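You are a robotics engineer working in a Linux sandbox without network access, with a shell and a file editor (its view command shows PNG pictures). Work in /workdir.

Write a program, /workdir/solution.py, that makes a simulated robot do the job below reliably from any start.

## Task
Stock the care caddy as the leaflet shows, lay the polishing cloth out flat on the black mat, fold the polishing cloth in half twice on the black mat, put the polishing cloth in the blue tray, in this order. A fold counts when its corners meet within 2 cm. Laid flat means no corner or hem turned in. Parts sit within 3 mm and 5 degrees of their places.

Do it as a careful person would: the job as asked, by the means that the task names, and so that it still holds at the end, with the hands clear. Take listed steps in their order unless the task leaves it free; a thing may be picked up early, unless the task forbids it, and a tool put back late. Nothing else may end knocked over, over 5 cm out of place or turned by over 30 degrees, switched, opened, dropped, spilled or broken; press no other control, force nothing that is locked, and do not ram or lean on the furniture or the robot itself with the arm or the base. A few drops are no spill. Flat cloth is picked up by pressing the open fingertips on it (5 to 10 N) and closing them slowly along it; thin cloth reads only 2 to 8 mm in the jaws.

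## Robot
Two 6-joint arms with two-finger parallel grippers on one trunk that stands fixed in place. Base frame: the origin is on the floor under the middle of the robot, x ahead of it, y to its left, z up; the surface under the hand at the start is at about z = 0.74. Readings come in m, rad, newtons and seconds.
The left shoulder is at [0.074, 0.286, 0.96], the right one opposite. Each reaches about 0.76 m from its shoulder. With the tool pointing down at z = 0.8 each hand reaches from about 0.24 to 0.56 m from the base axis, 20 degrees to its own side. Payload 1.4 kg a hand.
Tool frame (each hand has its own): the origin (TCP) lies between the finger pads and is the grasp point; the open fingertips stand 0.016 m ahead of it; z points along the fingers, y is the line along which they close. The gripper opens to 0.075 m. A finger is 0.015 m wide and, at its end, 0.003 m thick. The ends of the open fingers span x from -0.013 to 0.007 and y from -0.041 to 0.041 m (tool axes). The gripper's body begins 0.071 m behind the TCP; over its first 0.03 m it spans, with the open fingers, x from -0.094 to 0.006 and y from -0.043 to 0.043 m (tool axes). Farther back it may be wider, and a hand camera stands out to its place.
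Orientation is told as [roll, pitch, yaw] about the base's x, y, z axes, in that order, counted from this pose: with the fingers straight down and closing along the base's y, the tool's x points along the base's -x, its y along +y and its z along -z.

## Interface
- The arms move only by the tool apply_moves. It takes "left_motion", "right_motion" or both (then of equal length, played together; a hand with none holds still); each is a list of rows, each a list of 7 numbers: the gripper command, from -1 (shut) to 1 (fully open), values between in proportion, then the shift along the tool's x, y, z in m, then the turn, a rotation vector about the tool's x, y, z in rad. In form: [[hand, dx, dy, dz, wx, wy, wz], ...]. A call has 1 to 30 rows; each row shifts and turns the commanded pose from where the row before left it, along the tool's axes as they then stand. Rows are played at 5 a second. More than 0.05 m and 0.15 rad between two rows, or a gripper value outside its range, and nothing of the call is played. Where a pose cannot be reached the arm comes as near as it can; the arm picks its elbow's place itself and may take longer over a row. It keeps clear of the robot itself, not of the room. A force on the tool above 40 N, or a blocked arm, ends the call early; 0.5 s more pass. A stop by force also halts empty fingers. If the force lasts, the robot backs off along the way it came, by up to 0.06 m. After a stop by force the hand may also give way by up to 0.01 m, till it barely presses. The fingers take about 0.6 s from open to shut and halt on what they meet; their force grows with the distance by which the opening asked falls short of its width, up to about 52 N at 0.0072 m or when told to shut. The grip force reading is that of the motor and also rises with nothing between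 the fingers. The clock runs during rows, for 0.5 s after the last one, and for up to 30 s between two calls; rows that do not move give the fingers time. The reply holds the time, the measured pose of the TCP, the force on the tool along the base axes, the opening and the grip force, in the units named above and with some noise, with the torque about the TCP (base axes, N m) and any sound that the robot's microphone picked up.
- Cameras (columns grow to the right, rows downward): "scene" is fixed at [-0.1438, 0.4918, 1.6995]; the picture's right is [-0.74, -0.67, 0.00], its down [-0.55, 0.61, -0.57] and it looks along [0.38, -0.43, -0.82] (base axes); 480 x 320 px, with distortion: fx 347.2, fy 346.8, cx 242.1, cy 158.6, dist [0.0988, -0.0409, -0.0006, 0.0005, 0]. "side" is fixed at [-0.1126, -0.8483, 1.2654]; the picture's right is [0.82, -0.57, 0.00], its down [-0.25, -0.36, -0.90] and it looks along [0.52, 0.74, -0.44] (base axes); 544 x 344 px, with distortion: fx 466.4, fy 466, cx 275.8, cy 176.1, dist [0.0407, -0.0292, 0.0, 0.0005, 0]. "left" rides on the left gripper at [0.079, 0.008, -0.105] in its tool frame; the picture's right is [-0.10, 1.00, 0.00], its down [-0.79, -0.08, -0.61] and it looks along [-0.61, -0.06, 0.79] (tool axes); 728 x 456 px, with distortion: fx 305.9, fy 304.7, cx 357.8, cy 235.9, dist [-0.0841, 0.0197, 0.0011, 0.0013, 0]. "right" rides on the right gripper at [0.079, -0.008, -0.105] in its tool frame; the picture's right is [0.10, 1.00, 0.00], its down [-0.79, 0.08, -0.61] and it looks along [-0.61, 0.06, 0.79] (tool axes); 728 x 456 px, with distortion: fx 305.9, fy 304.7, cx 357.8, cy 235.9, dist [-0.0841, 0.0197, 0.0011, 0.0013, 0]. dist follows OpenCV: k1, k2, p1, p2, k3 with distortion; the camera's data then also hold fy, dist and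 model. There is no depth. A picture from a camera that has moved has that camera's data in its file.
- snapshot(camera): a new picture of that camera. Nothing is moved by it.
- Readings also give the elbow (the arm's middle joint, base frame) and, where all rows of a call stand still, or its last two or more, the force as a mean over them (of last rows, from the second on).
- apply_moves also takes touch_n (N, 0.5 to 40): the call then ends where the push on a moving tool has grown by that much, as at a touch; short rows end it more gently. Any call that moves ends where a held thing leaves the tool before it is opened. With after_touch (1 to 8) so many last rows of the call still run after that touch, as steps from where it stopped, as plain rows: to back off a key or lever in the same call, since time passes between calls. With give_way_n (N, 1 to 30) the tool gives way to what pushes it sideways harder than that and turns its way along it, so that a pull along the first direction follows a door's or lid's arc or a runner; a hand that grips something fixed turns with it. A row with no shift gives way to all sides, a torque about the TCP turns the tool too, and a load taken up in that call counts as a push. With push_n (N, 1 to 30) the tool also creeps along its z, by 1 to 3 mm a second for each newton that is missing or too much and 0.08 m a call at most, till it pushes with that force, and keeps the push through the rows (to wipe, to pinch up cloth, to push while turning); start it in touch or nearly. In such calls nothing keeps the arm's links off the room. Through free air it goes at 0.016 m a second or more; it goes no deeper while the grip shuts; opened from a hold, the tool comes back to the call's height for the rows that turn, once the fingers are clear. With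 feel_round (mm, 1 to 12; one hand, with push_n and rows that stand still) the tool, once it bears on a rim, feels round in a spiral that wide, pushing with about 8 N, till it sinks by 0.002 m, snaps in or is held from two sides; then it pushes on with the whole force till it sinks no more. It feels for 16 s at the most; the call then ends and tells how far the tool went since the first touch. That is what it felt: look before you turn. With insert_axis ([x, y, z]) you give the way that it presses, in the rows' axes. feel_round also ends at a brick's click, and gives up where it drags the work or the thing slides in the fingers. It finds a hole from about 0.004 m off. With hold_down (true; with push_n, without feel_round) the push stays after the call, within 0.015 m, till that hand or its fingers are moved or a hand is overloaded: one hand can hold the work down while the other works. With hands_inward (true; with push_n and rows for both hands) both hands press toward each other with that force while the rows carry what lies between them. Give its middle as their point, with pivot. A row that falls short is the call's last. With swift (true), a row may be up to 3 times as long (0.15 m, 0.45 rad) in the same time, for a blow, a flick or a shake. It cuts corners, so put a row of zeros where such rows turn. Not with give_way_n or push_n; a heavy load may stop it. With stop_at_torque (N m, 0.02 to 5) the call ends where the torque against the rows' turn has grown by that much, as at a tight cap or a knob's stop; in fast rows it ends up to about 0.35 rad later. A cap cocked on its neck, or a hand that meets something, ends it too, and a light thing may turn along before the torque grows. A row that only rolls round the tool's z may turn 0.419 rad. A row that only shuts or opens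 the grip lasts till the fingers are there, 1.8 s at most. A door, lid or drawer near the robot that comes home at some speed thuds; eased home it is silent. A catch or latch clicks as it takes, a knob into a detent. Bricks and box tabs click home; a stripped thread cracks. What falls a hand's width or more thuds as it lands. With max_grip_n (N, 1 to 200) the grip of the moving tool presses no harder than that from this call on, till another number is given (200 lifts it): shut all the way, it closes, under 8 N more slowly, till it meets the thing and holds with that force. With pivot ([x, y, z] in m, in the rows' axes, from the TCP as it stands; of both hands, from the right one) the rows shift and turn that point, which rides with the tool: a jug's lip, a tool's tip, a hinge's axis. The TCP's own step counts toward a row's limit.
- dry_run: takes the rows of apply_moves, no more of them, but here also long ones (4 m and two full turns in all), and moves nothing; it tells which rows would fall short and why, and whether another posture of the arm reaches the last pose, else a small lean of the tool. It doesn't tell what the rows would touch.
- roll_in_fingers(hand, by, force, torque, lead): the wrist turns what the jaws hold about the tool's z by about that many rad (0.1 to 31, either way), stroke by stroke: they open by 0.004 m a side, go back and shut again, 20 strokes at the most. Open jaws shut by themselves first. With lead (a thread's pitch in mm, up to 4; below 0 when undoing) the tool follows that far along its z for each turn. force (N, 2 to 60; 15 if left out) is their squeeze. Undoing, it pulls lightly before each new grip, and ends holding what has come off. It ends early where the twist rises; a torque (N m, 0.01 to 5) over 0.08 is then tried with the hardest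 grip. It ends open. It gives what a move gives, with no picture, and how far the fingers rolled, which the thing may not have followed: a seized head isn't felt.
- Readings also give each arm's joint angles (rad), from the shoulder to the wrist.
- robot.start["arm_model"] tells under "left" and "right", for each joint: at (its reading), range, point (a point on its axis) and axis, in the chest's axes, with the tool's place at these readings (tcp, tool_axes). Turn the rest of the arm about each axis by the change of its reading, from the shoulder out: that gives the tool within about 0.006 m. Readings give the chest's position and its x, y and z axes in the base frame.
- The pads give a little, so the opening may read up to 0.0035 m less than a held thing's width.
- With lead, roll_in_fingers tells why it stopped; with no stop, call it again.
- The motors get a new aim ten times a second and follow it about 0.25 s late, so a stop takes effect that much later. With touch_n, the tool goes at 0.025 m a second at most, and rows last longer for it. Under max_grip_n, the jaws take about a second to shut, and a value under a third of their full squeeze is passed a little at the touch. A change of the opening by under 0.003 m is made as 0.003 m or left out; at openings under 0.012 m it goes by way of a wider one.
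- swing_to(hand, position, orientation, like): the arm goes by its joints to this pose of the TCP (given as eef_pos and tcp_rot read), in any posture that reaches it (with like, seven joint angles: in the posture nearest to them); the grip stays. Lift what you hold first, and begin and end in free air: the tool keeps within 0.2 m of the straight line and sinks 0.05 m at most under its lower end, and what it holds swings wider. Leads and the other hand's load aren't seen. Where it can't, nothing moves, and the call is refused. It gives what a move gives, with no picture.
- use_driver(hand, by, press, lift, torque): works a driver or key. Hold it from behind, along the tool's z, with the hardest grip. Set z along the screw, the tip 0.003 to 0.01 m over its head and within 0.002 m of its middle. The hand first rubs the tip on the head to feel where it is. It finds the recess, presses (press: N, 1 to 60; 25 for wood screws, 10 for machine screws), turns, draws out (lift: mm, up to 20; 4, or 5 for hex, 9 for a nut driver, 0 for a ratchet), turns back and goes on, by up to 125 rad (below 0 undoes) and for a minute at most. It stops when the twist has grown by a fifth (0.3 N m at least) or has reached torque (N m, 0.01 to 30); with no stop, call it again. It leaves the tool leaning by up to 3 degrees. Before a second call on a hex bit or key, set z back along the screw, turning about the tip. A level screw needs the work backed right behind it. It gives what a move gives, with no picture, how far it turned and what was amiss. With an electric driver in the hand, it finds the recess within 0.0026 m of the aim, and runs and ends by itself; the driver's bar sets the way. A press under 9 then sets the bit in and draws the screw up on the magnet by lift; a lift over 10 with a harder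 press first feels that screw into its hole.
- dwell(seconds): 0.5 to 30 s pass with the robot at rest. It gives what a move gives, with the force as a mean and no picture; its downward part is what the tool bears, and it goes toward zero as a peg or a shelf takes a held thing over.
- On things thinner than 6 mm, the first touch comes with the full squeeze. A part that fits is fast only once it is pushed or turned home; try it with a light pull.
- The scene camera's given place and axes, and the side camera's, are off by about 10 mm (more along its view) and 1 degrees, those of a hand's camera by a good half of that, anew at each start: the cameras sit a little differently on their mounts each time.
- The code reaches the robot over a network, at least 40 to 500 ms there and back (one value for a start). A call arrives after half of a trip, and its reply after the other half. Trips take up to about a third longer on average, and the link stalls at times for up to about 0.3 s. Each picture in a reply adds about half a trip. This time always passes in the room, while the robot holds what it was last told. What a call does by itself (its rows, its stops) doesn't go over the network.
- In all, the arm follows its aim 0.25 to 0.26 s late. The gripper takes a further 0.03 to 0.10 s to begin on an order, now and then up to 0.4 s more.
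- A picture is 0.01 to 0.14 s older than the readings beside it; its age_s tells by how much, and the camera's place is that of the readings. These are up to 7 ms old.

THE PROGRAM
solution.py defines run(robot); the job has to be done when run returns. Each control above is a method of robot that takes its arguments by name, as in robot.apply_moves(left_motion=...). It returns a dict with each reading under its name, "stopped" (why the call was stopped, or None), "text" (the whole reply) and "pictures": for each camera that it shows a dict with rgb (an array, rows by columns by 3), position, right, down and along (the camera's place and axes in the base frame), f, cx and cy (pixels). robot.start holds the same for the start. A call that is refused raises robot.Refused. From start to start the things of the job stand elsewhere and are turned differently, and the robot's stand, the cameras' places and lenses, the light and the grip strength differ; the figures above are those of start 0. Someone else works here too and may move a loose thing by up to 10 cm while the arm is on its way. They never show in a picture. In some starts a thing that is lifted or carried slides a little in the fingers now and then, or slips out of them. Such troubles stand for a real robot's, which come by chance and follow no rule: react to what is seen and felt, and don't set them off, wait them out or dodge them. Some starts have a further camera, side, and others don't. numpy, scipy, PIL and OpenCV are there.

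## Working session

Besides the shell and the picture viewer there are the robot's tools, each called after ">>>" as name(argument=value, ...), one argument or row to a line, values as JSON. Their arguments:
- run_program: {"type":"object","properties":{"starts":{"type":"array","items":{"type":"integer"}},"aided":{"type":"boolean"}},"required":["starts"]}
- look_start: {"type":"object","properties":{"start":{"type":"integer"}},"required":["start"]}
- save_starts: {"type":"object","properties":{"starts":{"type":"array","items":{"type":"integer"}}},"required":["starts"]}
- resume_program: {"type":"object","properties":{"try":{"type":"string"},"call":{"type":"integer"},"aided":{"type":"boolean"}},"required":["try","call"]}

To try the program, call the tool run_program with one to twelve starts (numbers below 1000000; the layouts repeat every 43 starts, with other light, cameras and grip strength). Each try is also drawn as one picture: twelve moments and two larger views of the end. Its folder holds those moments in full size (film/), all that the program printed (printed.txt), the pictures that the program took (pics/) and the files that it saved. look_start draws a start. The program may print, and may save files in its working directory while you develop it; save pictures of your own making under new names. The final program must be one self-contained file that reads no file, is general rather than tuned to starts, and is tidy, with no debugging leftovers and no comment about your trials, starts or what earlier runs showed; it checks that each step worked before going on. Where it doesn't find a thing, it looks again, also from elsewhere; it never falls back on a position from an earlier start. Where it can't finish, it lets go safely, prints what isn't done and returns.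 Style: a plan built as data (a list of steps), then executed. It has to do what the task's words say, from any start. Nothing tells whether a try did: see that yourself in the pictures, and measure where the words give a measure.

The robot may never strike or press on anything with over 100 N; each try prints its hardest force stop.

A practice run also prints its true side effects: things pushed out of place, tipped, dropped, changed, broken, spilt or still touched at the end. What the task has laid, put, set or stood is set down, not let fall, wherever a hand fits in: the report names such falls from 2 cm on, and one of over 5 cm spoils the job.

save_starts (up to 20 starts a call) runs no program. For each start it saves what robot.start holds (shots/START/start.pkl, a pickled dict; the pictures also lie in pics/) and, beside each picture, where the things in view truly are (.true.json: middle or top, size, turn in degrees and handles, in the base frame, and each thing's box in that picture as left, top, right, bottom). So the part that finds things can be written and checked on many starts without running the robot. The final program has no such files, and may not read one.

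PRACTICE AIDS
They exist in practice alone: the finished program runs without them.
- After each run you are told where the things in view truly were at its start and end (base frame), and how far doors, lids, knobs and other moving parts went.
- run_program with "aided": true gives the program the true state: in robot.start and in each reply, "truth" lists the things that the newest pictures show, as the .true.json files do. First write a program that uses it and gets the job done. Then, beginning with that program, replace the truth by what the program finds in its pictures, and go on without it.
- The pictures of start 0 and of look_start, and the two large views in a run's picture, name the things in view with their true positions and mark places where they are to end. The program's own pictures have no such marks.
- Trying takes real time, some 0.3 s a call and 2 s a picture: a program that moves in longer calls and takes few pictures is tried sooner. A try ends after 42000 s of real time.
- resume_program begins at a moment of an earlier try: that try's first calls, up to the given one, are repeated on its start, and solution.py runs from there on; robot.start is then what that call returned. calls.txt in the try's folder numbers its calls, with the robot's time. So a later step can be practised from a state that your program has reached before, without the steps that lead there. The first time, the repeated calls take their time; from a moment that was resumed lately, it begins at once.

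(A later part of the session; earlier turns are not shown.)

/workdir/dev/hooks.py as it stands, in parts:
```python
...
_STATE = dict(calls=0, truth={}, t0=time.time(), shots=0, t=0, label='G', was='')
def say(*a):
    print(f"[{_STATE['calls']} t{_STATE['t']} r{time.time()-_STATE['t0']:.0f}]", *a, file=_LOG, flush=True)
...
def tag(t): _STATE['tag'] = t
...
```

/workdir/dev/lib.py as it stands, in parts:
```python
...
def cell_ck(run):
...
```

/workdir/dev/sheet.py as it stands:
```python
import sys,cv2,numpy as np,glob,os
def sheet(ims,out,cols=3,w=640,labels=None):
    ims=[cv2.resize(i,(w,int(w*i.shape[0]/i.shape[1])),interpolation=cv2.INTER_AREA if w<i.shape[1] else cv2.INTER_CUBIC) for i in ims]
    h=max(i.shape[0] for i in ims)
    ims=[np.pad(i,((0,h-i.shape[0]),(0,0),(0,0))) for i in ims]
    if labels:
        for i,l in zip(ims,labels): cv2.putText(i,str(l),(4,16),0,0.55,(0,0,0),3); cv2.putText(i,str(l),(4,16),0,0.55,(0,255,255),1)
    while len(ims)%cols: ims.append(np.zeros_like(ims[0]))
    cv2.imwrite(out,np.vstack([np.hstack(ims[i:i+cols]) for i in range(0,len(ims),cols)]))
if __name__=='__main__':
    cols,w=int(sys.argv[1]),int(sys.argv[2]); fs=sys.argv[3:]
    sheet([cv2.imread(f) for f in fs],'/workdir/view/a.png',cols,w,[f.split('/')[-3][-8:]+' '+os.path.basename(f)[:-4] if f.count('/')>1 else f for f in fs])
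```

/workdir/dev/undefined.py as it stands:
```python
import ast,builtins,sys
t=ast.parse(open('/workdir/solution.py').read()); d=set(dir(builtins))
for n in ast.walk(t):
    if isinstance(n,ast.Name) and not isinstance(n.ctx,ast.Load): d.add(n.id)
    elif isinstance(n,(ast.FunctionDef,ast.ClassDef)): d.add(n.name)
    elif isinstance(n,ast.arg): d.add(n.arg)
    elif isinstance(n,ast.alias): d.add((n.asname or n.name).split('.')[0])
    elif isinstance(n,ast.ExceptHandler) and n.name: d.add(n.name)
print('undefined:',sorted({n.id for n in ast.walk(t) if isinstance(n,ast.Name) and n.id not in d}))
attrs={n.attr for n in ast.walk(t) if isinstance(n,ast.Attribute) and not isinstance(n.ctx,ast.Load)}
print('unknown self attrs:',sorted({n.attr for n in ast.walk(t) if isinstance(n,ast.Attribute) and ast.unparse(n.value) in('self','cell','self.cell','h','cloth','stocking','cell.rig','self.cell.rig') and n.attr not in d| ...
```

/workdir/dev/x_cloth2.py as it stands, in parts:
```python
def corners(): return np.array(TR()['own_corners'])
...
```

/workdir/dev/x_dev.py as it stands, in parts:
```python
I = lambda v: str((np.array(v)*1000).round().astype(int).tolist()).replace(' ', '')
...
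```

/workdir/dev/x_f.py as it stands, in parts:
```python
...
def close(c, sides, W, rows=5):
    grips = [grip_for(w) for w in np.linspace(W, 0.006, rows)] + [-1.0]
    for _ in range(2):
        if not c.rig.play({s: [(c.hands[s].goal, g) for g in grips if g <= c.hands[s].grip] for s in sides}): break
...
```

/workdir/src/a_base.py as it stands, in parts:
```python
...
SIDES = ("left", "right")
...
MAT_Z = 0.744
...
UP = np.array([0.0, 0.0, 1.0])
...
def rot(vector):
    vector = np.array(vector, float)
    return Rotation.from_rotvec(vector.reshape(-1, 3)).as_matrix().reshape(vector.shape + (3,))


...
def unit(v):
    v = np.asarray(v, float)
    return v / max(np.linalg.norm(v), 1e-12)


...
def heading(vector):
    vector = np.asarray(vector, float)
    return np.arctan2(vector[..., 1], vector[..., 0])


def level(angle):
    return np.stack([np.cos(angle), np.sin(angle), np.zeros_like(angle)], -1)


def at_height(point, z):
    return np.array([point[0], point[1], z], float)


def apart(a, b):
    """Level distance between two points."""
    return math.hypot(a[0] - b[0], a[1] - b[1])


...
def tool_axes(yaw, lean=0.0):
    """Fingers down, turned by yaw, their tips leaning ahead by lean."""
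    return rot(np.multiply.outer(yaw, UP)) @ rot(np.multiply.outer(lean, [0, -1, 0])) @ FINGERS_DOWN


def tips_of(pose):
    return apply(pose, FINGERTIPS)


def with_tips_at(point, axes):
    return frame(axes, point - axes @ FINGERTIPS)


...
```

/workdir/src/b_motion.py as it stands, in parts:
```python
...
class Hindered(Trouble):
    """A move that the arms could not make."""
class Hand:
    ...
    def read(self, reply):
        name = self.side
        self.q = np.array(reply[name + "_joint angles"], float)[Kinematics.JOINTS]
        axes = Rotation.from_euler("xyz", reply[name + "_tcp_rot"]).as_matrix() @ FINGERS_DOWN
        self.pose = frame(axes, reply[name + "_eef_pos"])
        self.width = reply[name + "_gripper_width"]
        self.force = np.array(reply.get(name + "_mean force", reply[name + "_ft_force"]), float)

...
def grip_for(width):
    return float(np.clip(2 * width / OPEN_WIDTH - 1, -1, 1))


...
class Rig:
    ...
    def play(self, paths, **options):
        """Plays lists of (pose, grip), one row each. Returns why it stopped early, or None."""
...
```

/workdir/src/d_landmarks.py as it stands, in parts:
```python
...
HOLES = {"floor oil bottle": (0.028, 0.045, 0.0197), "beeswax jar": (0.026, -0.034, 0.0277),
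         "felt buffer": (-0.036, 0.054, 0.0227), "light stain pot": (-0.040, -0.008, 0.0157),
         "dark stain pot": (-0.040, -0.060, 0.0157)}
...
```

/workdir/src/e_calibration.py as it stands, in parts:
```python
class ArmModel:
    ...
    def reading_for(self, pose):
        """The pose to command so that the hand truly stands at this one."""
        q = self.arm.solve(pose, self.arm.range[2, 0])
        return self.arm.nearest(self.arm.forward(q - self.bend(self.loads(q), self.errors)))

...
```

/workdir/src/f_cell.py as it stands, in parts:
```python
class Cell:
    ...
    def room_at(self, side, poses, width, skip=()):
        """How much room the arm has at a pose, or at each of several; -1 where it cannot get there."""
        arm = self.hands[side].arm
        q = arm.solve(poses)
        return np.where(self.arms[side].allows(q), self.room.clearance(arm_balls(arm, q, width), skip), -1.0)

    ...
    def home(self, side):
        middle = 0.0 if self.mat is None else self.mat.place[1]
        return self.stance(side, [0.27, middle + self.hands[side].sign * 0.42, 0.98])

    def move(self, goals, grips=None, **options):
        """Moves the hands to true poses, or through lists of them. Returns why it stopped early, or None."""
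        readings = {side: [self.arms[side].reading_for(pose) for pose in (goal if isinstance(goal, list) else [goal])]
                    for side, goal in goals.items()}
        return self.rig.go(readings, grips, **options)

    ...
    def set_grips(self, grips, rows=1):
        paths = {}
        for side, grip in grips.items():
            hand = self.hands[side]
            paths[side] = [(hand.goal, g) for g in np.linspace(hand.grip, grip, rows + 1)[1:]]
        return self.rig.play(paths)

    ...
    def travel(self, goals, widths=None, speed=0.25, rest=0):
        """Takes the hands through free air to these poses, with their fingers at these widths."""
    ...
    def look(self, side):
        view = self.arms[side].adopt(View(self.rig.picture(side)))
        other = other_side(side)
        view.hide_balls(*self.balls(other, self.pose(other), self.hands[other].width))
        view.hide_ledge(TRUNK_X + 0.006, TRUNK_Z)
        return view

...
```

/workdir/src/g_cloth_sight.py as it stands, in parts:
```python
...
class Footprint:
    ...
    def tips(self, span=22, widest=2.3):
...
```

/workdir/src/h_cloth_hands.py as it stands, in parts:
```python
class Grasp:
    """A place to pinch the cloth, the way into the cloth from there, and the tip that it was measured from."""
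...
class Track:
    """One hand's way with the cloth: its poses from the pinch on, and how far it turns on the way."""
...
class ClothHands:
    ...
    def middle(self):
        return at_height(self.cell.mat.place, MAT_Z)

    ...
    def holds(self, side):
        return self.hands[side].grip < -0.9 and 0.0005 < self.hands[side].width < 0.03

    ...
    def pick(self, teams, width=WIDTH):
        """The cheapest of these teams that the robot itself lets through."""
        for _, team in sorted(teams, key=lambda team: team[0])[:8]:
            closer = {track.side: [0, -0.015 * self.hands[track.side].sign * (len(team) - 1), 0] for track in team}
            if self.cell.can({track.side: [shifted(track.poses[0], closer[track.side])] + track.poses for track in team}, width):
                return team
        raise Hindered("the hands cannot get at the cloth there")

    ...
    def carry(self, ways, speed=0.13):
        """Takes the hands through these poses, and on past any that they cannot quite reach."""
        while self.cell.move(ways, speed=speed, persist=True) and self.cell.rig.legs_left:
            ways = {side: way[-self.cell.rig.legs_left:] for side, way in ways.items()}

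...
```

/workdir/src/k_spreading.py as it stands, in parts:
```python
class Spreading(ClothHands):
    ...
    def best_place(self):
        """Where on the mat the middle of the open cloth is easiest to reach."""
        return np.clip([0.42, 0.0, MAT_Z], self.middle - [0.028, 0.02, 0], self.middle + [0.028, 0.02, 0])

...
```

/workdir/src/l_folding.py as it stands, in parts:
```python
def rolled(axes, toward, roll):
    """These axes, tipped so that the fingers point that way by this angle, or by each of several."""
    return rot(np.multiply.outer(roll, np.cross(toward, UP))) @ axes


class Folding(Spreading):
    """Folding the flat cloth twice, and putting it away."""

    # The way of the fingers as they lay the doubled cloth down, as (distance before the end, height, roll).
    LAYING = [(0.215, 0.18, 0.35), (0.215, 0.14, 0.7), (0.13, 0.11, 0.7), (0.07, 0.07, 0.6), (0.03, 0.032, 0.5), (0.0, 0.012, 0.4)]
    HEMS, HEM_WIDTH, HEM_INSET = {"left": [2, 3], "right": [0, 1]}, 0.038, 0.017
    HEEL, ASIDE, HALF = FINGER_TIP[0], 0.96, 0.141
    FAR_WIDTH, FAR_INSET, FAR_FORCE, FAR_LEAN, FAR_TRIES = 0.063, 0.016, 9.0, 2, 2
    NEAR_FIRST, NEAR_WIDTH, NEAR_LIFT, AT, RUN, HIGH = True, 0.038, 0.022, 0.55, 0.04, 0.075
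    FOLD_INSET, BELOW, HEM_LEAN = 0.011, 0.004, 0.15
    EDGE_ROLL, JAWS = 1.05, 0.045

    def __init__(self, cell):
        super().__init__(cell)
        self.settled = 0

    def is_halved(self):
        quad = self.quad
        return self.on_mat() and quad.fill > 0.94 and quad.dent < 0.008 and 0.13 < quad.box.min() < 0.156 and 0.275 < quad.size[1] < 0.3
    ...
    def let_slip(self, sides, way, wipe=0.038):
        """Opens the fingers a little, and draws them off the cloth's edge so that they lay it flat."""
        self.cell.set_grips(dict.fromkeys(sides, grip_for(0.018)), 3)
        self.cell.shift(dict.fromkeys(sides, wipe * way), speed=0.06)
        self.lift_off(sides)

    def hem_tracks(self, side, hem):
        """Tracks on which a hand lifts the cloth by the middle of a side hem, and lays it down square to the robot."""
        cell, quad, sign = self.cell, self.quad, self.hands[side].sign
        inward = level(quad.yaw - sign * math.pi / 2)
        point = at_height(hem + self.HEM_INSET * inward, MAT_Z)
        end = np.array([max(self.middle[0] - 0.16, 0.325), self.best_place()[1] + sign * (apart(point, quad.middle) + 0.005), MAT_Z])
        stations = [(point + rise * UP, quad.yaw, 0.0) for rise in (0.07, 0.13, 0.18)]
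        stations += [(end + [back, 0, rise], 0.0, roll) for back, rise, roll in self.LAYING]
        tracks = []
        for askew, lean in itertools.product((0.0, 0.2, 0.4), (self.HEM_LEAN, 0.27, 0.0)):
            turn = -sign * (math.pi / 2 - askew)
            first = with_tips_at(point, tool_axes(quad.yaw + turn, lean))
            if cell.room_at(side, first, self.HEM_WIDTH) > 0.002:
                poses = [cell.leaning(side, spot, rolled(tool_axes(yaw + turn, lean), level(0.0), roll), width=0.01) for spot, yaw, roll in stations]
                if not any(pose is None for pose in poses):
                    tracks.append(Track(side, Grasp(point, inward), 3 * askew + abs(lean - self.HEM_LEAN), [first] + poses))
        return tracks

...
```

```bash
cd /workdir; cat > dev/x_tw.py <<'EOF'
def scoop_axes(sign, psi, rho): return rolled(tool_axes(psi + sign * math.pi / 2), level(psi), rho)
def upward(axes): return axes[:, 1] * np.sign(axes[2, 1])
def astride2(point, axes, width): return with_tips_at(point + (width / 2 + 0.003) * upward(axes), axes)
def scoop_poses(target, inward, axes, jaws=0.045, depth=0.028, sink=0.003):
    flat = upward(axes) * [1, 1, 0]; first = target - jaws * flat
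    back = max((first - target) @ inward + depth + 0.02, 0.02)
    way = [astride2(first - (back + 0.008) * inward + 0.04 * UP, axes, jaws), astride2(first - back * inward, axes, jaws)]
    widths = np.linspace(jaws, 0, 8)
    return way, [astride2(target - w * flat - sink * UP, axes, w) for w in widths], widths
def scoop(h, plans, jaws=0.045):
    cell = h.cell
    cell.travel({s: plans[s][0][0] if s in plans else cell.home(s) for s in SIDES}, dict.fromkeys(plans, jaws))
    cell.move({s: p[0][1] for s, p in plans.items()}, speed=0.12, rest=1); see(h, plans, 'before')
    cell.move({s: p[1][0] for s, p in plans.items()}, speed=0.06, rest=1); say('   in', *[(I(cell.tips(s) - tips_of(p[1][0])), h.hands[s].force.round(1)) for s, p in plans.items()])
    cell.rig.play({s: [(cell.arms[s].reading_for(pose), grip_for(w)) for pose, w in zip(p[1], p[2])] for s, p in plans.items()})
    cell.set_grips(dict.fromkeys(plans, -1.0)); see(h, plans, 'shut')
    return all(h.holds(s) for s in plans)
SEE = True
def see(h, sides, name):
    if SEE is not True and name not in SEE: return
    t = _STATE.get('tag'); tag('st ' + name); [h.cell.look(s) for s in sides]; tag(t); k = corners(); o = np.mean([h.cell.tips(s) for s in sides], axis=0)
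    say('   ST', name, *[f'{i}:' + I(k[i] - at_height(o, MAT_Z)) for i in range(4)], 'z', I(o[2] - MAT_Z), 'w', I([h.hands[s].width*10 for s in sides]))
def rehang_team(h, corners_, inset=(0.022, 0.024), depth=0.026, xe=None, LAY=None):
    cell = h.cell; right, left = corners_; along = unit(left - right); ahead = np.cross(along, UP); yaw = heading(ahead)
    targets = {'left': left - inset[0] * along + depth * ahead, 'right': right + inset[1] * along + depth * ahead}
    span = apart(*targets.values()); low = (targets['left'] + targets['right']) / 2
    end = np.array([xe or max(h.middle[0] - 0.09, 0.37), np.clip(0.0, h.middle[1] - 0.06, h.middle[1] + 0.1), MAT_Z])
    LAY = LAY or [(0.2, 0.175), (0.2, 0.135), (0.125, 0.105), (0.07, 0.065), (0.03, 0.03), (0.0, 0.011)]
    stations = [(low + [b, 0, r], yaw) for b, r in ((0.005, 0.04), (0.04, 0.10), (0.09, 0.165))] + [(end + [b, 0, r], 0.0) for b, r in LAY]
    tracks = {}
    for side, hand in h.hands.items():
        tracks[side] = []
        for psi, rho in itertools.product(np.radians([30, 40, 50, 60]), np.radians([58, 50, 42])):
            axes = scoop_axes(hand.sign, yaw - hand.sign * psi, rho); plan = scoop_poses(targets[side], ahead, axes, depth=depth)
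            poses = [plan[0][1], plan[1][-1]] + [with_tips_at(p + hand.sign * span / 2 * level(a + math.pi / 2), rot((a - yaw) * UP) @ axes) for p, a in stations]
            if min(cell.room_at(side, np.array(plan[0]), 0.045).min(), cell.room_at(side, np.array(poses[1:]), 0.01).min()) > 0.002:
                t = Track(side, Grasp(targets[side], ahead), psi + 2 * (1.02 - rho), poses); t.plan, t.name = plan, (round(math.degrees(psi)), round(math.degrees(rho))); tracks[side].append(t)
    return h.teams(tracks, 6), tracks
def rehang(h, **k):
    cell = h.cell; teams, _ = rehang_team(h, [at_height(h.quad.corners[i], MAT_Z) for i in (0, 3)], **k)
    team = h.pick(teams); say('   team', [t.name for t in team])
    if not scoop(h, {t.side: t.plan for t in team}): return say('EMPTY')
    h.carry({t.side: t.poses[2:6] for t in team}); see(h, SIDES, 'hang')
    h.carry({t.side: t.poses[6:] for t in team}); see(h, SIDES, 'laid')
    h.let_slip(SIDES, level(math.pi) + 0.05 * UP, 0.04)
def flip_plan(h, right, left, inset=0.024, depth=0.024, short=0.0, high=0.65):
    cell = h.cell; along = unit(left - right); ahead = np.cross(along, UP); yaw = heading(ahead)
    target, goal = left - inset * along + depth * ahead, right + (inset + short) * along + depth * ahead
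    for psi, rho in itertools.product(np.radians([60, 50, 70]), np.radians([58, 50, 42])):
        axes = scoop_axes(1, yaw - psi, rho); plan = scoop_poses(target, ahead, axes, depth=depth)
        if cell.room_at('left', np.array(plan[0]), 0.045).min() > 0.002: break
    else: raise Hindered('no scoop')
    way, turns, r = [], [], apart(target, goal) / 2
    for a in np.radians([20, 40, 60, 80, 100, 120, 140, 155, 168, 180]):
        p = (target + goal) / 2 + r * (math.cos(a) * along + high * math.sin(a) * UP) + 0.012 * UP
        ts = np.arange(min(a + 0.3, 1.4), -0.1, -0.05); poses = with_tips_at(p, rot(np.outer(ts, ahead)) @ axes)
        ok = cell.room_at('left', poses, 0.02) > 0.003
        if not ok.any(): raise Hindered('no way')
        way.append(poses[np.argmax(ok)]); turns.append(round(math.degrees(ts[np.argmax(ok)])))
    return plan, way, along, (round(math.degrees(psi)), round(math.degrees(rho)), turns)
def flip(h, **k):
    plan, way, along, name = flip_plan(h, *[at_height(h.quad.corners[i], MAT_Z) for i in (0, 3)], **k); say('   flip', name)
    if not scoop(h, {'left': plan}): return say('EMPTY')
    h.carry({'left': way}, 0.12); see(h, ['left'], 'placed')
    h.let_slip(['left'], -along, 0.04)
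EOF
cat > dev/t_tw.py <<'EOF'
from lib import *
exec(open('dev/x_tw.py').read())
for r in '164_start254 151_start17 151_start7 151_start22 151_start2 151_start20 151_start18 151_start11 164_start240 151_start1 151_start15 151_start13 168_start248'.split():
    c=cell_ck(r); h=Folding(c); m=c.mat.place
    for n in HOLES: c.room.things.pop(n,None)
    o=f'{r} {m[:2].round(2)}'
    for xf in (max(m[0]-0.16,0.325)-0.005, max(m[0]-0.11,0.36)):
        y0=h.best_place()[1]; o+=f' || x {xf:.3f}'
        ye=np.clip(0.1,m[1]-0.01,m[1]+0.125)
        for y in (ye,y0):
            teams,tr=rehang_team(h,[np.array([xf,y-0.143,MAT_Z]),np.array([xf,y,MAT_Z])])
            o+=f" | {len(tr['left'])},{len(tr['right'])} "+(str([t.name for t in teams[0][1]]).replace(' ','') if teams else 'none')
        try: o+=' '+str(flip_plan(h,np.array([xf,y0-0.142,MAT_Z]),np.array([xf,y0+0.142,MAT_Z]))[3]).replace(' ','')
        except Hindered as e: o+=' '+str(e)
    print(o)
EOF
./py dev/t_tw.py
```

```text
164_start254 [ 0.34 -0.12] || x 0.320 | 0,0 none | 0,0 none no scoop || x 0.360 | 8,10 [(30,50),(50,58)] | 8,8 [(40,50),(40,50)] (60,58,[37,57,77,72,63,54,49,46,43,43])
151_start17 [ 0.37 -0.07] || x 0.320 | 0,0 none | 0,0 none no scoop || x 0.360 | 11,11 [(40,58),(40,58)] | 11,10 [(40,58),(40,58)] (60,58,[37,57,77,80,74,66,60,57,54,54])
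151_start7 [0.35 0.04] || x 0.320 | 0,0 none | 0,0 none no scoop || x 0.360 | 11,11 [(40,58),(40,58)] | 11,4 [(40,58),(40,42)] (60,58,[37,57,77,80,80,80,74,72,69,69])
151_start22 [0.36 0.08] || x 0.320 | 0,0 none | 0,0 none no scoop || x 0.360 | 11,8 [(40,58),(40,50)] | 11,5 [(50,58),(30,50)] (60,50,[37,57,77,80,80,77,74,72,72,72])
151_start2 [0.35 0.13] || x 0.320 | 0,0 none | 0,0 none no scoop || x 0.360 | 11,4 [(40,58),(40,42)] | 11,4 [(40,58),(40,42)] (60,58,[37,57,77,80,80,80,80,80,80,80])
151_start20 [ 0.4  -0.07] || x 0.320 | 0,0 none | 0,0 none no scoop || x 0.360 | 11,11 [(40,58),(40,58)] | 11,10 [(40,58),(40,58)] (60,58,[37,57,77,80,74,66,60,57,54,54])
151_start18 [ 0.41 -0.02] || x 0.320 | 0,0 none | 0,0 none no scoop || x 0.360 | 8,11 [(30,50),(50,58)] | 11,10 [(40,58),(40,58)] (60,42,[37,57,77,69,63,57,52,49,46,46])
151_start11 [0.41 0.08] || x 0.320 | 0,0 none | 0,0 none no scoop || x 0.360 | 11,10 [(40,58),(40,58)] | 11,9 [(40,58),(40,58)] (60,58,[37,57,77,80,80,80,80,80,80,80])
164_start240 [ 0.46 -0.07] || x 0.320 | 0,0 none | 0,0 none no scoop || x 0.360 | 11,11 [(40,58),(40,58)] | 11,11 [(40,58),(40,58)] (60,58,[37,57,77,80,74,66,57,54,54,54])
151_start1 [ 0.46 -0.02] || x 0.320 | 0,0 none | 0,0 none no scoop || x 0.360 | 10,11 [(40,58),(40,58)] | 11,11 [(40,58),(40,58)] (60,58,[37,57,77,80,80,77,69,66,66,66])
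151_start15 [0.45 0.02] || x 0.320 | 0,0 none | 0,0 none no scoop || x 0.360 | 11,11 [(40,58),(40,58)] | 11,10 [(40,58),(50,58)] (60,58,[37,57,77,80,80,77,72,69,66,66])
151_start13 [ 0.5  -0.02] || x 0.338 | 7,7 [(40,50),(40,50)] | 7,6 [(40,50),(40,50)] (60,50,[37,57,77,80,74,69,63,60,60,60]) || x 0.393 | 7,11 [(30,50),(50,58)] | 11,11 [(30,58),(50,58)] (60,50,[37,57,77,80,72,63,57,54,52,52])
168_start248 [0.36 0.02] || x 0.320 | 0,0 none | 0,0 none no scoop || x 0.360 | 11,11 [(40,58),(40,58)] | 11,4 [(40,58),(40,42)] (60,58,[37,57,77,80,80,77,72,69,66,66])
```

```bash
cd /workdir; ls runs/168_start248/ck | sort -n | tr '\n' ' '; grep STATE runs/168_start248/log.txt | head -6 | cut -c1-200
sed -i 's/max(self.middle\[0\] - 0.16, 0.325)/max(self.middle[0] - 0.16, self.NEAREST)/; s/    EDGE_ROLL, JAWS = 1.05, 0.045/    EDGE_ROLL, JAWS, NEAREST = 1.05, 0.045, 0.325/' src/l_folding.py
python3 - <<'EOF'
s=open('/workdir/dev/x_tw.py').read()
s=s.replace("[at_height(h.quad.corners[i], MAT_Z) for i in (0, 3)]","near_ends(h)")
s+='''def near_ends(h):
    o = h.seen.outline; x0 = o[:, 0].min(); close = o[o[:, 0] < x0 + 0.045]; lo, hi = close[:, 1].min(), close[:, 1].max()
    edge = close[(close[:, 1] > lo + 0.2 * (hi - lo)) & (close[:, 1] < hi - 0.2 * (hi - lo))]
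    slope, _ = np.polyfit(edge[:, 1], edge[:, 0], 1); along, mid = unit([slope, 1, 0]), edge.mean(axis=0); ahead = np.cross(along, UP)
    aside = (o - mid)[np.abs((o - mid) @ ahead - 0.02) < 0.012] @ along
    ends = [at_height(mid + a * along, MAT_Z) for a in (aside.min(), aside.max())]; say('   ends', I(np.array(ends)), 'quad', I(h.quad.corners[[0, 3], :2]))
    return ends
'''
open('/workdir/dev/x_tw.py','w').write(s)
EOF
cat dev/mk.sh; cat dev/t4.py; cat dev/tg.py
```

```text
start.pkl 19.pkl 37.pkl 57.pkl 82.pkl 111.pkl 134.pkl 167.pkl 244.pkl 267.pkl 298.pkl 332.pkl 363.pkl 387.pkl 464.pkl 485.pkl [19 t22.7 r58] STATE S0 open 0.22 area 0.0190 
[37 t52.5 r254] STATE S1 open 0.43 area 0.0340 
[57 t95.8 r634] STATE S2 open 0.66 area 0.0542 
[82 t133.7 r879] STATE S3 open 0.87 area 0.0722 sides [241,262,283,290] fill 0.912 dent 11 yaw -0 off [12,-5] miss [5,-13,3,11] blunt [3,-1,2,3] true [7,1,4,-6] z [1,0,1,8]
[111 t162.1 r993] STATE S4 open 0.99 area 0.0798 sides [282,283,281,282] fill 0.968 dent 7 yaw -1 off [-2,-1] miss [3,0,1,4] blunt [5,2,2,3] true [0,9,0,-13] z [1,6,3,10]
[134 t193.7 r1239] STATE F5 open 0.51 area 0.0430 sides [146,293,146,291] fill 0.967 dent 2 yaw 0 box [150,297] mat 1 MEET {21:9,30:12} z [1,1,9,8] xy [[49,159],[68,-127],[67,-132],[56,151]]
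#!/bin/bash
cd /workdir; cat src/*.py "$@" > solution.py; python3 -m py_compile solution.py && wc -l solution.py; python3 dev/undefined.py; date
from lib import *
ims=[];labs=[]
for a in sys.argv[1:]:
    r,n=a.split(':')
    v=[v for v in views(f'runs/{r}','') if int(v.name.split('_')[0])==int(n)][0]
    ims.append(marked(v)); labs.append(a+' '+v.name)
show(ims,int(os.environ.get('C',3)),int(os.environ.get('W',520)),labs)
from lib import *
ims=[];labs=[]
T=os.environ.get('T','st lay3'); M=int(os.environ.get('M',1))
for r in sys.argv[1:]:
  for d in sorted(glob.glob(f'runs/{r}')):
    for f in sorted(glob.glob(d+'/views/*.pkl')):
        t=str(pickle.load(open(f,'rb'))['tag'])
        if not t.startswith(T): continue
        v=load_view(f); ims.append((marked(v) if M else v.rgb[...,::-1])[::-1,::-1].copy()); labs.append(f"{os.path.basename(d)} {v.name}")
a=int(os.environ.get('A',0)); n=int(os.environ.get('N',12))
show(ims[a:a+n],int(os.environ.get('C',3)),int(os.environ.get('W',520)),labs[a:a+n]); print(len(ims))
```

```bash
cd /workdir; echo "173 168_start248 111 look();knob(NEAREST=0.367,WATCH=[]);h.fold_once();look('F');flip(h);look('G');rehang(h);look('G')" >> dev/resume.txt; ls runs | tail -3; dev/mk.sh dev/hooks.py dev/x_dev.py dev/x_w.py dev/x_tw.py
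```

```text
170_start248
171_start248
172_start248
3182 solution.py
undefined: []
unknown self attrs: ['__dict__', 'mem']
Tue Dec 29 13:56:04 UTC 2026
```

>>> resume_program(
  try="168_start248",
  call=111,
  aided=true,
)

```text
start 248: the program ran to its end; ended at 225 s after 41 calls; force stops 0; side effects: none; picture: runs/173_start248/film.png
truly, at the start (base frame, m): floor oil bottle middle [0.376, -0.426, 0.79], turned -166.0 degrees; beeswax jar middle [0.276, -0.441, 0.76], turned 175.0 degrees; felt buffer middle [0.195, -0.436, 0.764], turned -21.0 degrees; light stain pot middle [0.315, -0.267, 0.763], turned 128.0 degrees; dark stain pot middle [0.219, -0.336, 0.763], turned 97.0 degrees; polishing cloth middle [0.537, 0.375, 0.76], its own corners [[0.484, 0.345, 0.741], [0.537, 0.248, 0.741], [0.473, 0.335, 0.766], [0.591, 0.465, 0.741]], 22% lying open; black mat top [0.353, 0.03, 0.744], turned -90.0 degrees; tray top [0.315, 0.39, 0.744], turned -88.0 degrees; care caddy middle [0.423, -0.295, 0.753], turned -90.0 degrees; leaflet middle [0.662, -0.139, 0.873], turned -91.0 degrees; blue tray middle [0.315, 0.39, 0.75], turned -88.0 degrees
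truly, at the end (base frame, m): floor oil bottle middle [0.376, -0.426, 0.79], turned -166.0 degrees; beeswax jar middle [0.276, -0.441, 0.76], turned 175.0 degrees; felt buffer middle [0.195, -0.436, 0.764], turned -21.0 degrees; light stain pot middle [0.315, -0.267, 0.763], turned 128.0 degrees; dark stain pot middle [0.219, -0.336, 0.763], turned 97.0 degrees; polishing cloth middle [0.402, -0.069, 0.751], its own corners [[0.441, -0.127, 0.764], [0.49, -0.12, 0.745], [0.492, -0.138, 0.752], [0.476, -0.114, 0.75]], 29% lying open; black mat top [0.353, 0.03, 0.744], turned -90.0 degrees; tray top [0.315, 0.39, 0.744], turned -88.0 degrees; blue tray middle [0.315, 0.39, 0.75], turned -88.0 degrees; care caddy middle [0.423, -0.295, 0.753], turned -90.0 degrees; leaflet middle [0.662, -0.139, 0.873], turned -91.0 degrees
```

```bash
cd /workdir; cut -c1-260 runs/173_start248/log.txt; T='' N=12 C=4 W=470 ./py dev/tg.py '173_*'
```

```text
[114 t164.5 r1659] STATE Sr open 0.99 area 0.0792 sides [280,284,278,281] fill 0.966 dent 7 yaw -1 off [-3,0] miss [2,2,0,4] blunt [4,2,1,3] true [-1,8,-2,-12] z [1,6,3,10]
[128 t178.3 r1803] HEM l W 38 F 6.1 w 2.1 in [18,11] tails [-130,121] slid [-1,0] tilt 1
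[128 t178.3 r1803] HEM r W 38 F 10.9 w 2.2 in [20,15] tails [-129,122] slid [0,0] tilt -4
[137 t193.4 r2024] STATE Fr open 0.53 area 0.0436 sides [132,293,161,299] fill 0.881 dent 12 yaw -1 box [163,304] mat 1 MEET {21:19,30:39} z [1,1,8,3] xy [[28,167],[63,-117],[62,-135],[63,148]]
[137 t193.4 r2024]    ends [[366,-144,744],[349,149,744]] quad [[365,-142],[348,157]]
[137 t193.4 r2024]    flip (60, 58, [37, 57, 77, 80, 80, 74, 69, 66, 63, 63])
[140 t199.6 r2044]    ST before 0:[143,48,1] 1:[178,-236,1] 2:[177,-254,8] 3:[178,29,3] z 37 w [449]
[141 t201.5 r2058]    in ('[4,3,0]', array([-5.9,  1.4,  7.6]))
[144 t204.5 r2106]    ST shut 0:[51,34,1] 1:[84,-246,1] 2:[83,-264,8] 3:[86,15,1] z 4 w [22]
[146 t210.5 r2191]    ST placed 0:[62,3,26] 1:[109,11,1] 2:[112,-6,8] 3:[98,18,6] z 14 w [21]
[148 t219.4 r2307]    note apply_moves {} {'left hand out of reach, approached as far as the arm can': "row 2 (row 2: the arm can't take that pose from this posture; short by 0.004 m and 0.0 rad)"}
[152 t224.9 r2338] STATE Gr open 0.29 area 0.0234 sides [160,159,149,147] fill 0.875 dent 12 yaw 8 box [169,158] mat 0 at [[-34,-2,20],[15,5,1],[17,-13,8],[1,11,6]] MAX 54 xy 52
[152 t224.9 r2338]    ends [[335,-173,744],[333,-21,744]] quad [[339,-175],[331,-29]]
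[152 t224.9 r2338] ERROR File "solution.py", line 3026, in first_step | File "solution.py", line 3151, in rehang | File "solution.py", line 1508, in pick
[152 t224.9 r2338] END
13
```

View /workdir/view/a.png

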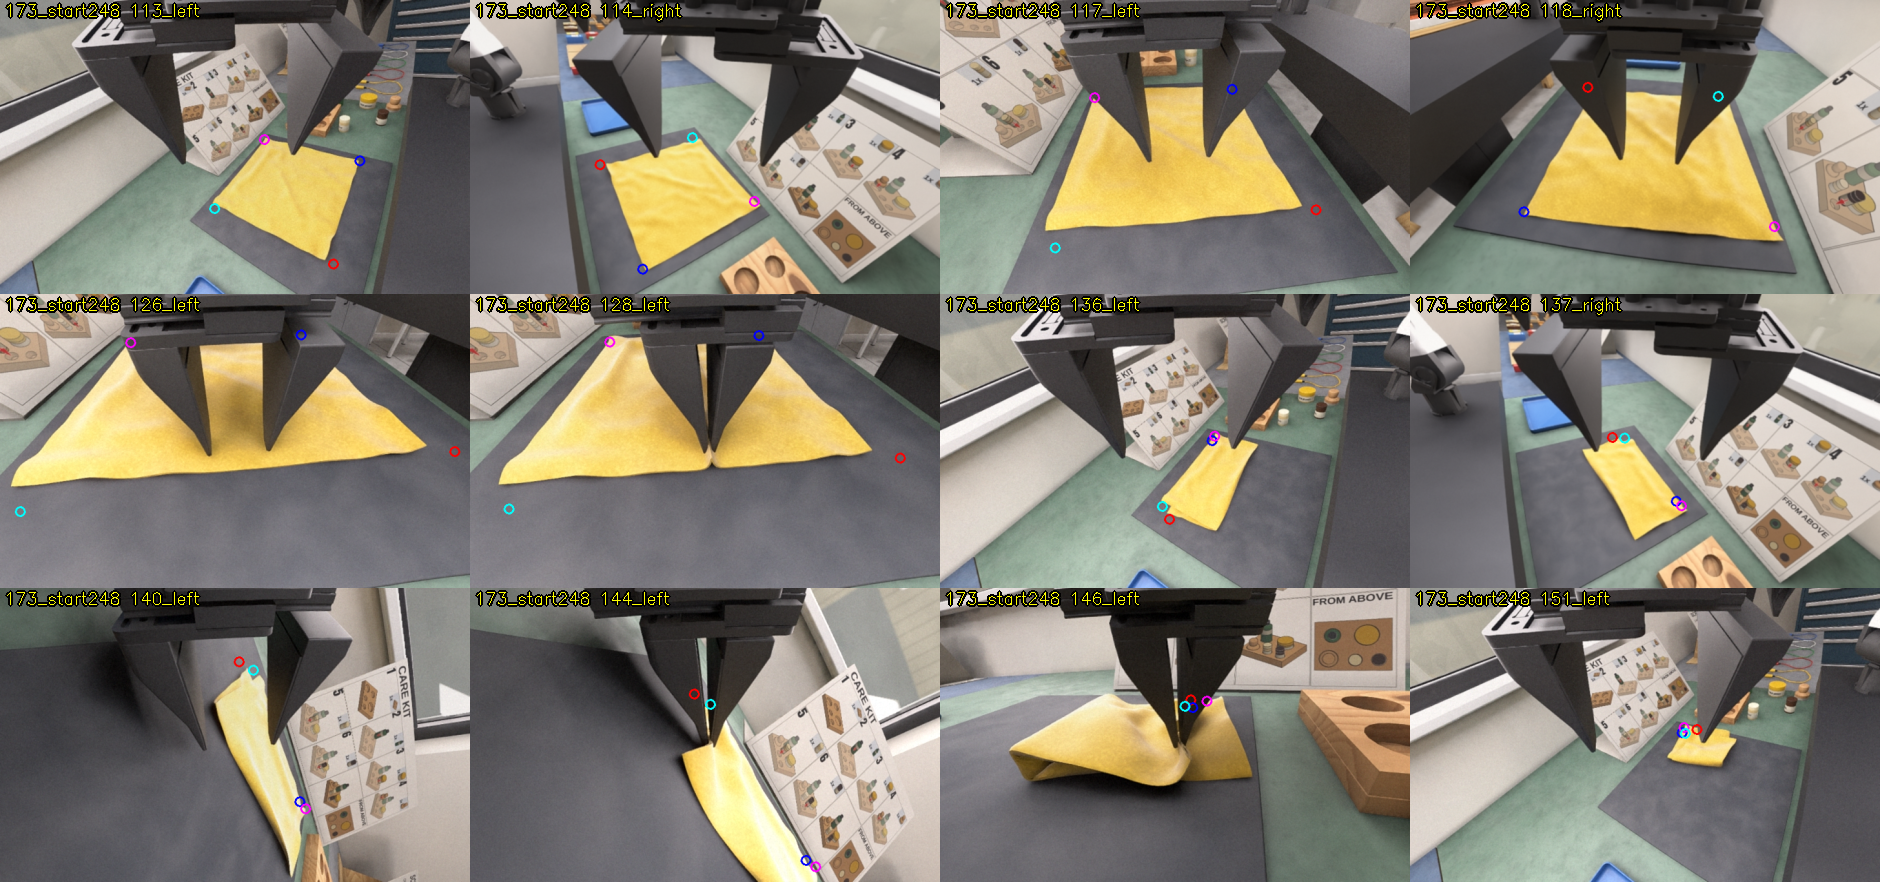

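```bash
cd /workdir; cat runs/173_start248/calls.log | cut -c1-200 | tail -n 20; tail -n 45 runs/173_start248/calls.txt | cut -c1-100 | head -5; nproc; uptime
```

```text
124 175.0 go l tips [384,121,5] aim [-1,2,-10] F [-1.1,0.9,8.6] w 38.2 tilt 1 | r tips [393,-127,6] aim [-7,-1,-11] F [-1.7,-0.8,1.7] w 37.9 tilt -4 |
125 176.0 go l tips [384,121,5] aim [-1,2,-16] F [0.9,0.3,6.1] w 38.2 tilt 1 | r tips [393,-126,5] aim [-1,1,-6] F [1.0,-0.9,10.9] w 37.9 tilt -4 |
127 178.3 gather l tips [383,121,5] aim [-1,3,-8] F [0.2,-0.4,6.0] w 2.1 tilt -0 | r tips [393,-126,4] aim [-8,-3,-21] F [-0.9,0.1,11.2] w 2.2 tilt -4 |
129 179.5 go l tips [386,121,22] aim [-4,3,-25] F [1.4,-0.4,0.1] w 2.1 tilt -2 | r tips [392,-128,23] aim [-7,-2,-40] F [-0.4,-0.3,-0.7] w 2.2 tilt -3 |
130 186.2 go l tips [381,127,24] aim [16,-7,11] F [0.1,-0.1,1.2] w 2.1 tilt 443 | r tips [384,-125,24] aim [19,-1,5] F [0.0,0.6,0.7] w 2.2 tilt -441 |
131 187.0 go l tips [366,127,14] aim [8,6,1] F [-0.4,-0.8,0.5] w 2.1 tilt 395 | r tips [369,-125,13] aim [6,-7,3] F [-0.2,0.6,-0.3] w 2.2 tilt -401 |
132 188.4 set_grips l tips [362,130,12] aim [-3,3,-6] F [0.3,0.2,0.5] w 18.4 tilt 382 | r tips [364,-128,10] aim [-5,-4,-5] F [0.0,0.1,0.4] w 18.4 tilt -385 |
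133 189.8 go l tips [325,131,10] aim [33,2,-4] F [2.3,0.3,-1.3] w 18.4 tilt 377 | r tips [328,-128,12] aim [31,-3,-6] F [0.9,0.8,-1.0] w 18.4 tilt -388 |
134 190.8 go l tips [310,134,68] aim [15,-4,-55] F [-0.1,0.4,-1.0] w 18.4 tilt 379 | r tips [317,-130,71] aim [10,2,-57] F [1.2,-0.9,-0.5] w 18.4 tilt -394 |
135 193.4 go l tips [301,230,319] aim [14,-89,-247] F [-1.6,-0.2,-0.6] w 74.8 tilt 205 | r tips [303,-187,317] aim [8,55,-242] F [0.3,1.4,-0.4] w 75.0 tilt -128 |
138 198.4 go l tips [324,133,60] aim [-22,91,273] F [1.0,-0.8,0.5] w 44.9 tilt -839 | r tips [269,-396,234] aim [22,212,87] F [0.8,-0.1,0.9] w 75.0 tilt -2 |
139 199.6 go l tips [315,123,37] aim [8,10,21] F [-0.2,0.8,14.7] w 44.9 tilt -841 | r tips [269,-396,234] aim [0,-2,-4] F [-0.1,1.2,0.1] w 75.0 tilt -2 |
141 201.5 go l tips [372,138,19] aim [-54,-15,19] F [-5.9,1.4,7.6] w 44.5 tilt -844 | r tips [269,-396,234] aim [1,-2,-4] F [0.0,0.4,1.3] w 75.0 tilt -2 |
142 203.7 scoop l tips [409,134,4] aim [-36,3,16] F [-1.4,1.8,4.7] w 2.2 tilt -849 | r tips [269,-396,234] aim [0,-2,-3] F [0.6,-0.2,0.7] w 75.0 tilt -2 |
143 204.5 set_grips l tips [409,133,4] aim [-1,1,0] F [-0.6,0.9,3.5] w 2.2 tilt -851 | r tips [269,-396,234] aim [0,-2,-3] F [0.3,-0.2,0.4] w 75.0 tilt -2 |
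145 210.5 go l tips [394,-118,14] aim [2,254,-25] F [-2.4,4.2,5.5] w 2.1 tilt 42 | r tips [268,-396,234] aim [1,-2,-3] F [0.1,0.1,0.2] w 75.0 tilt -2 |
147 217.9 set_grips l tips [397,-124,11] aim [-8,1,-1] F [-0.5,1.7,4.6] w 15.8 tilt 19 | r tips [268,-396,234] aim [1,-2,-3] F [0.2,0.1,0.3] w 75.0 tilt -2 |
148 219.4 go l tips [387,-126,-5] aim [0,4,14] F [1.9,1.1,3.2] w 18.9 tilt 67 | r tips [268,-396,234] aim [1,-2,-3] F [-0.3,0.8,0.1] w 75.0 tilt -2 |
149 220.9 go l tips [376,-142,62] aim [11,14,-65] F [-2.0,4.0,0.3] w 18.9 tilt -62 | r tips [268,-396,234] aim [1,-2,-3] F [0.3,-0.3,1.2] w 75.0 tilt -2 |
150 224.9 go l tips [300,229,308] aim [86,-355,-251] F [0.1,-0.9,0.3] w 74.5 tilt 190 | r tips [302,-188,318] aim [-22,-215,-88] F [1.4,0.1,0.0] w 75.0 tilt -126 |
108 159.1 s apply_moves
109 162.1 s apply_moves
110 162.2 s snapshot
111 162.3 s snapshot
112 164.5 s apply_moves
2
 14:41:09 up  1:11,  0 users,  load average: 0.13, 0.07, 0.01
```

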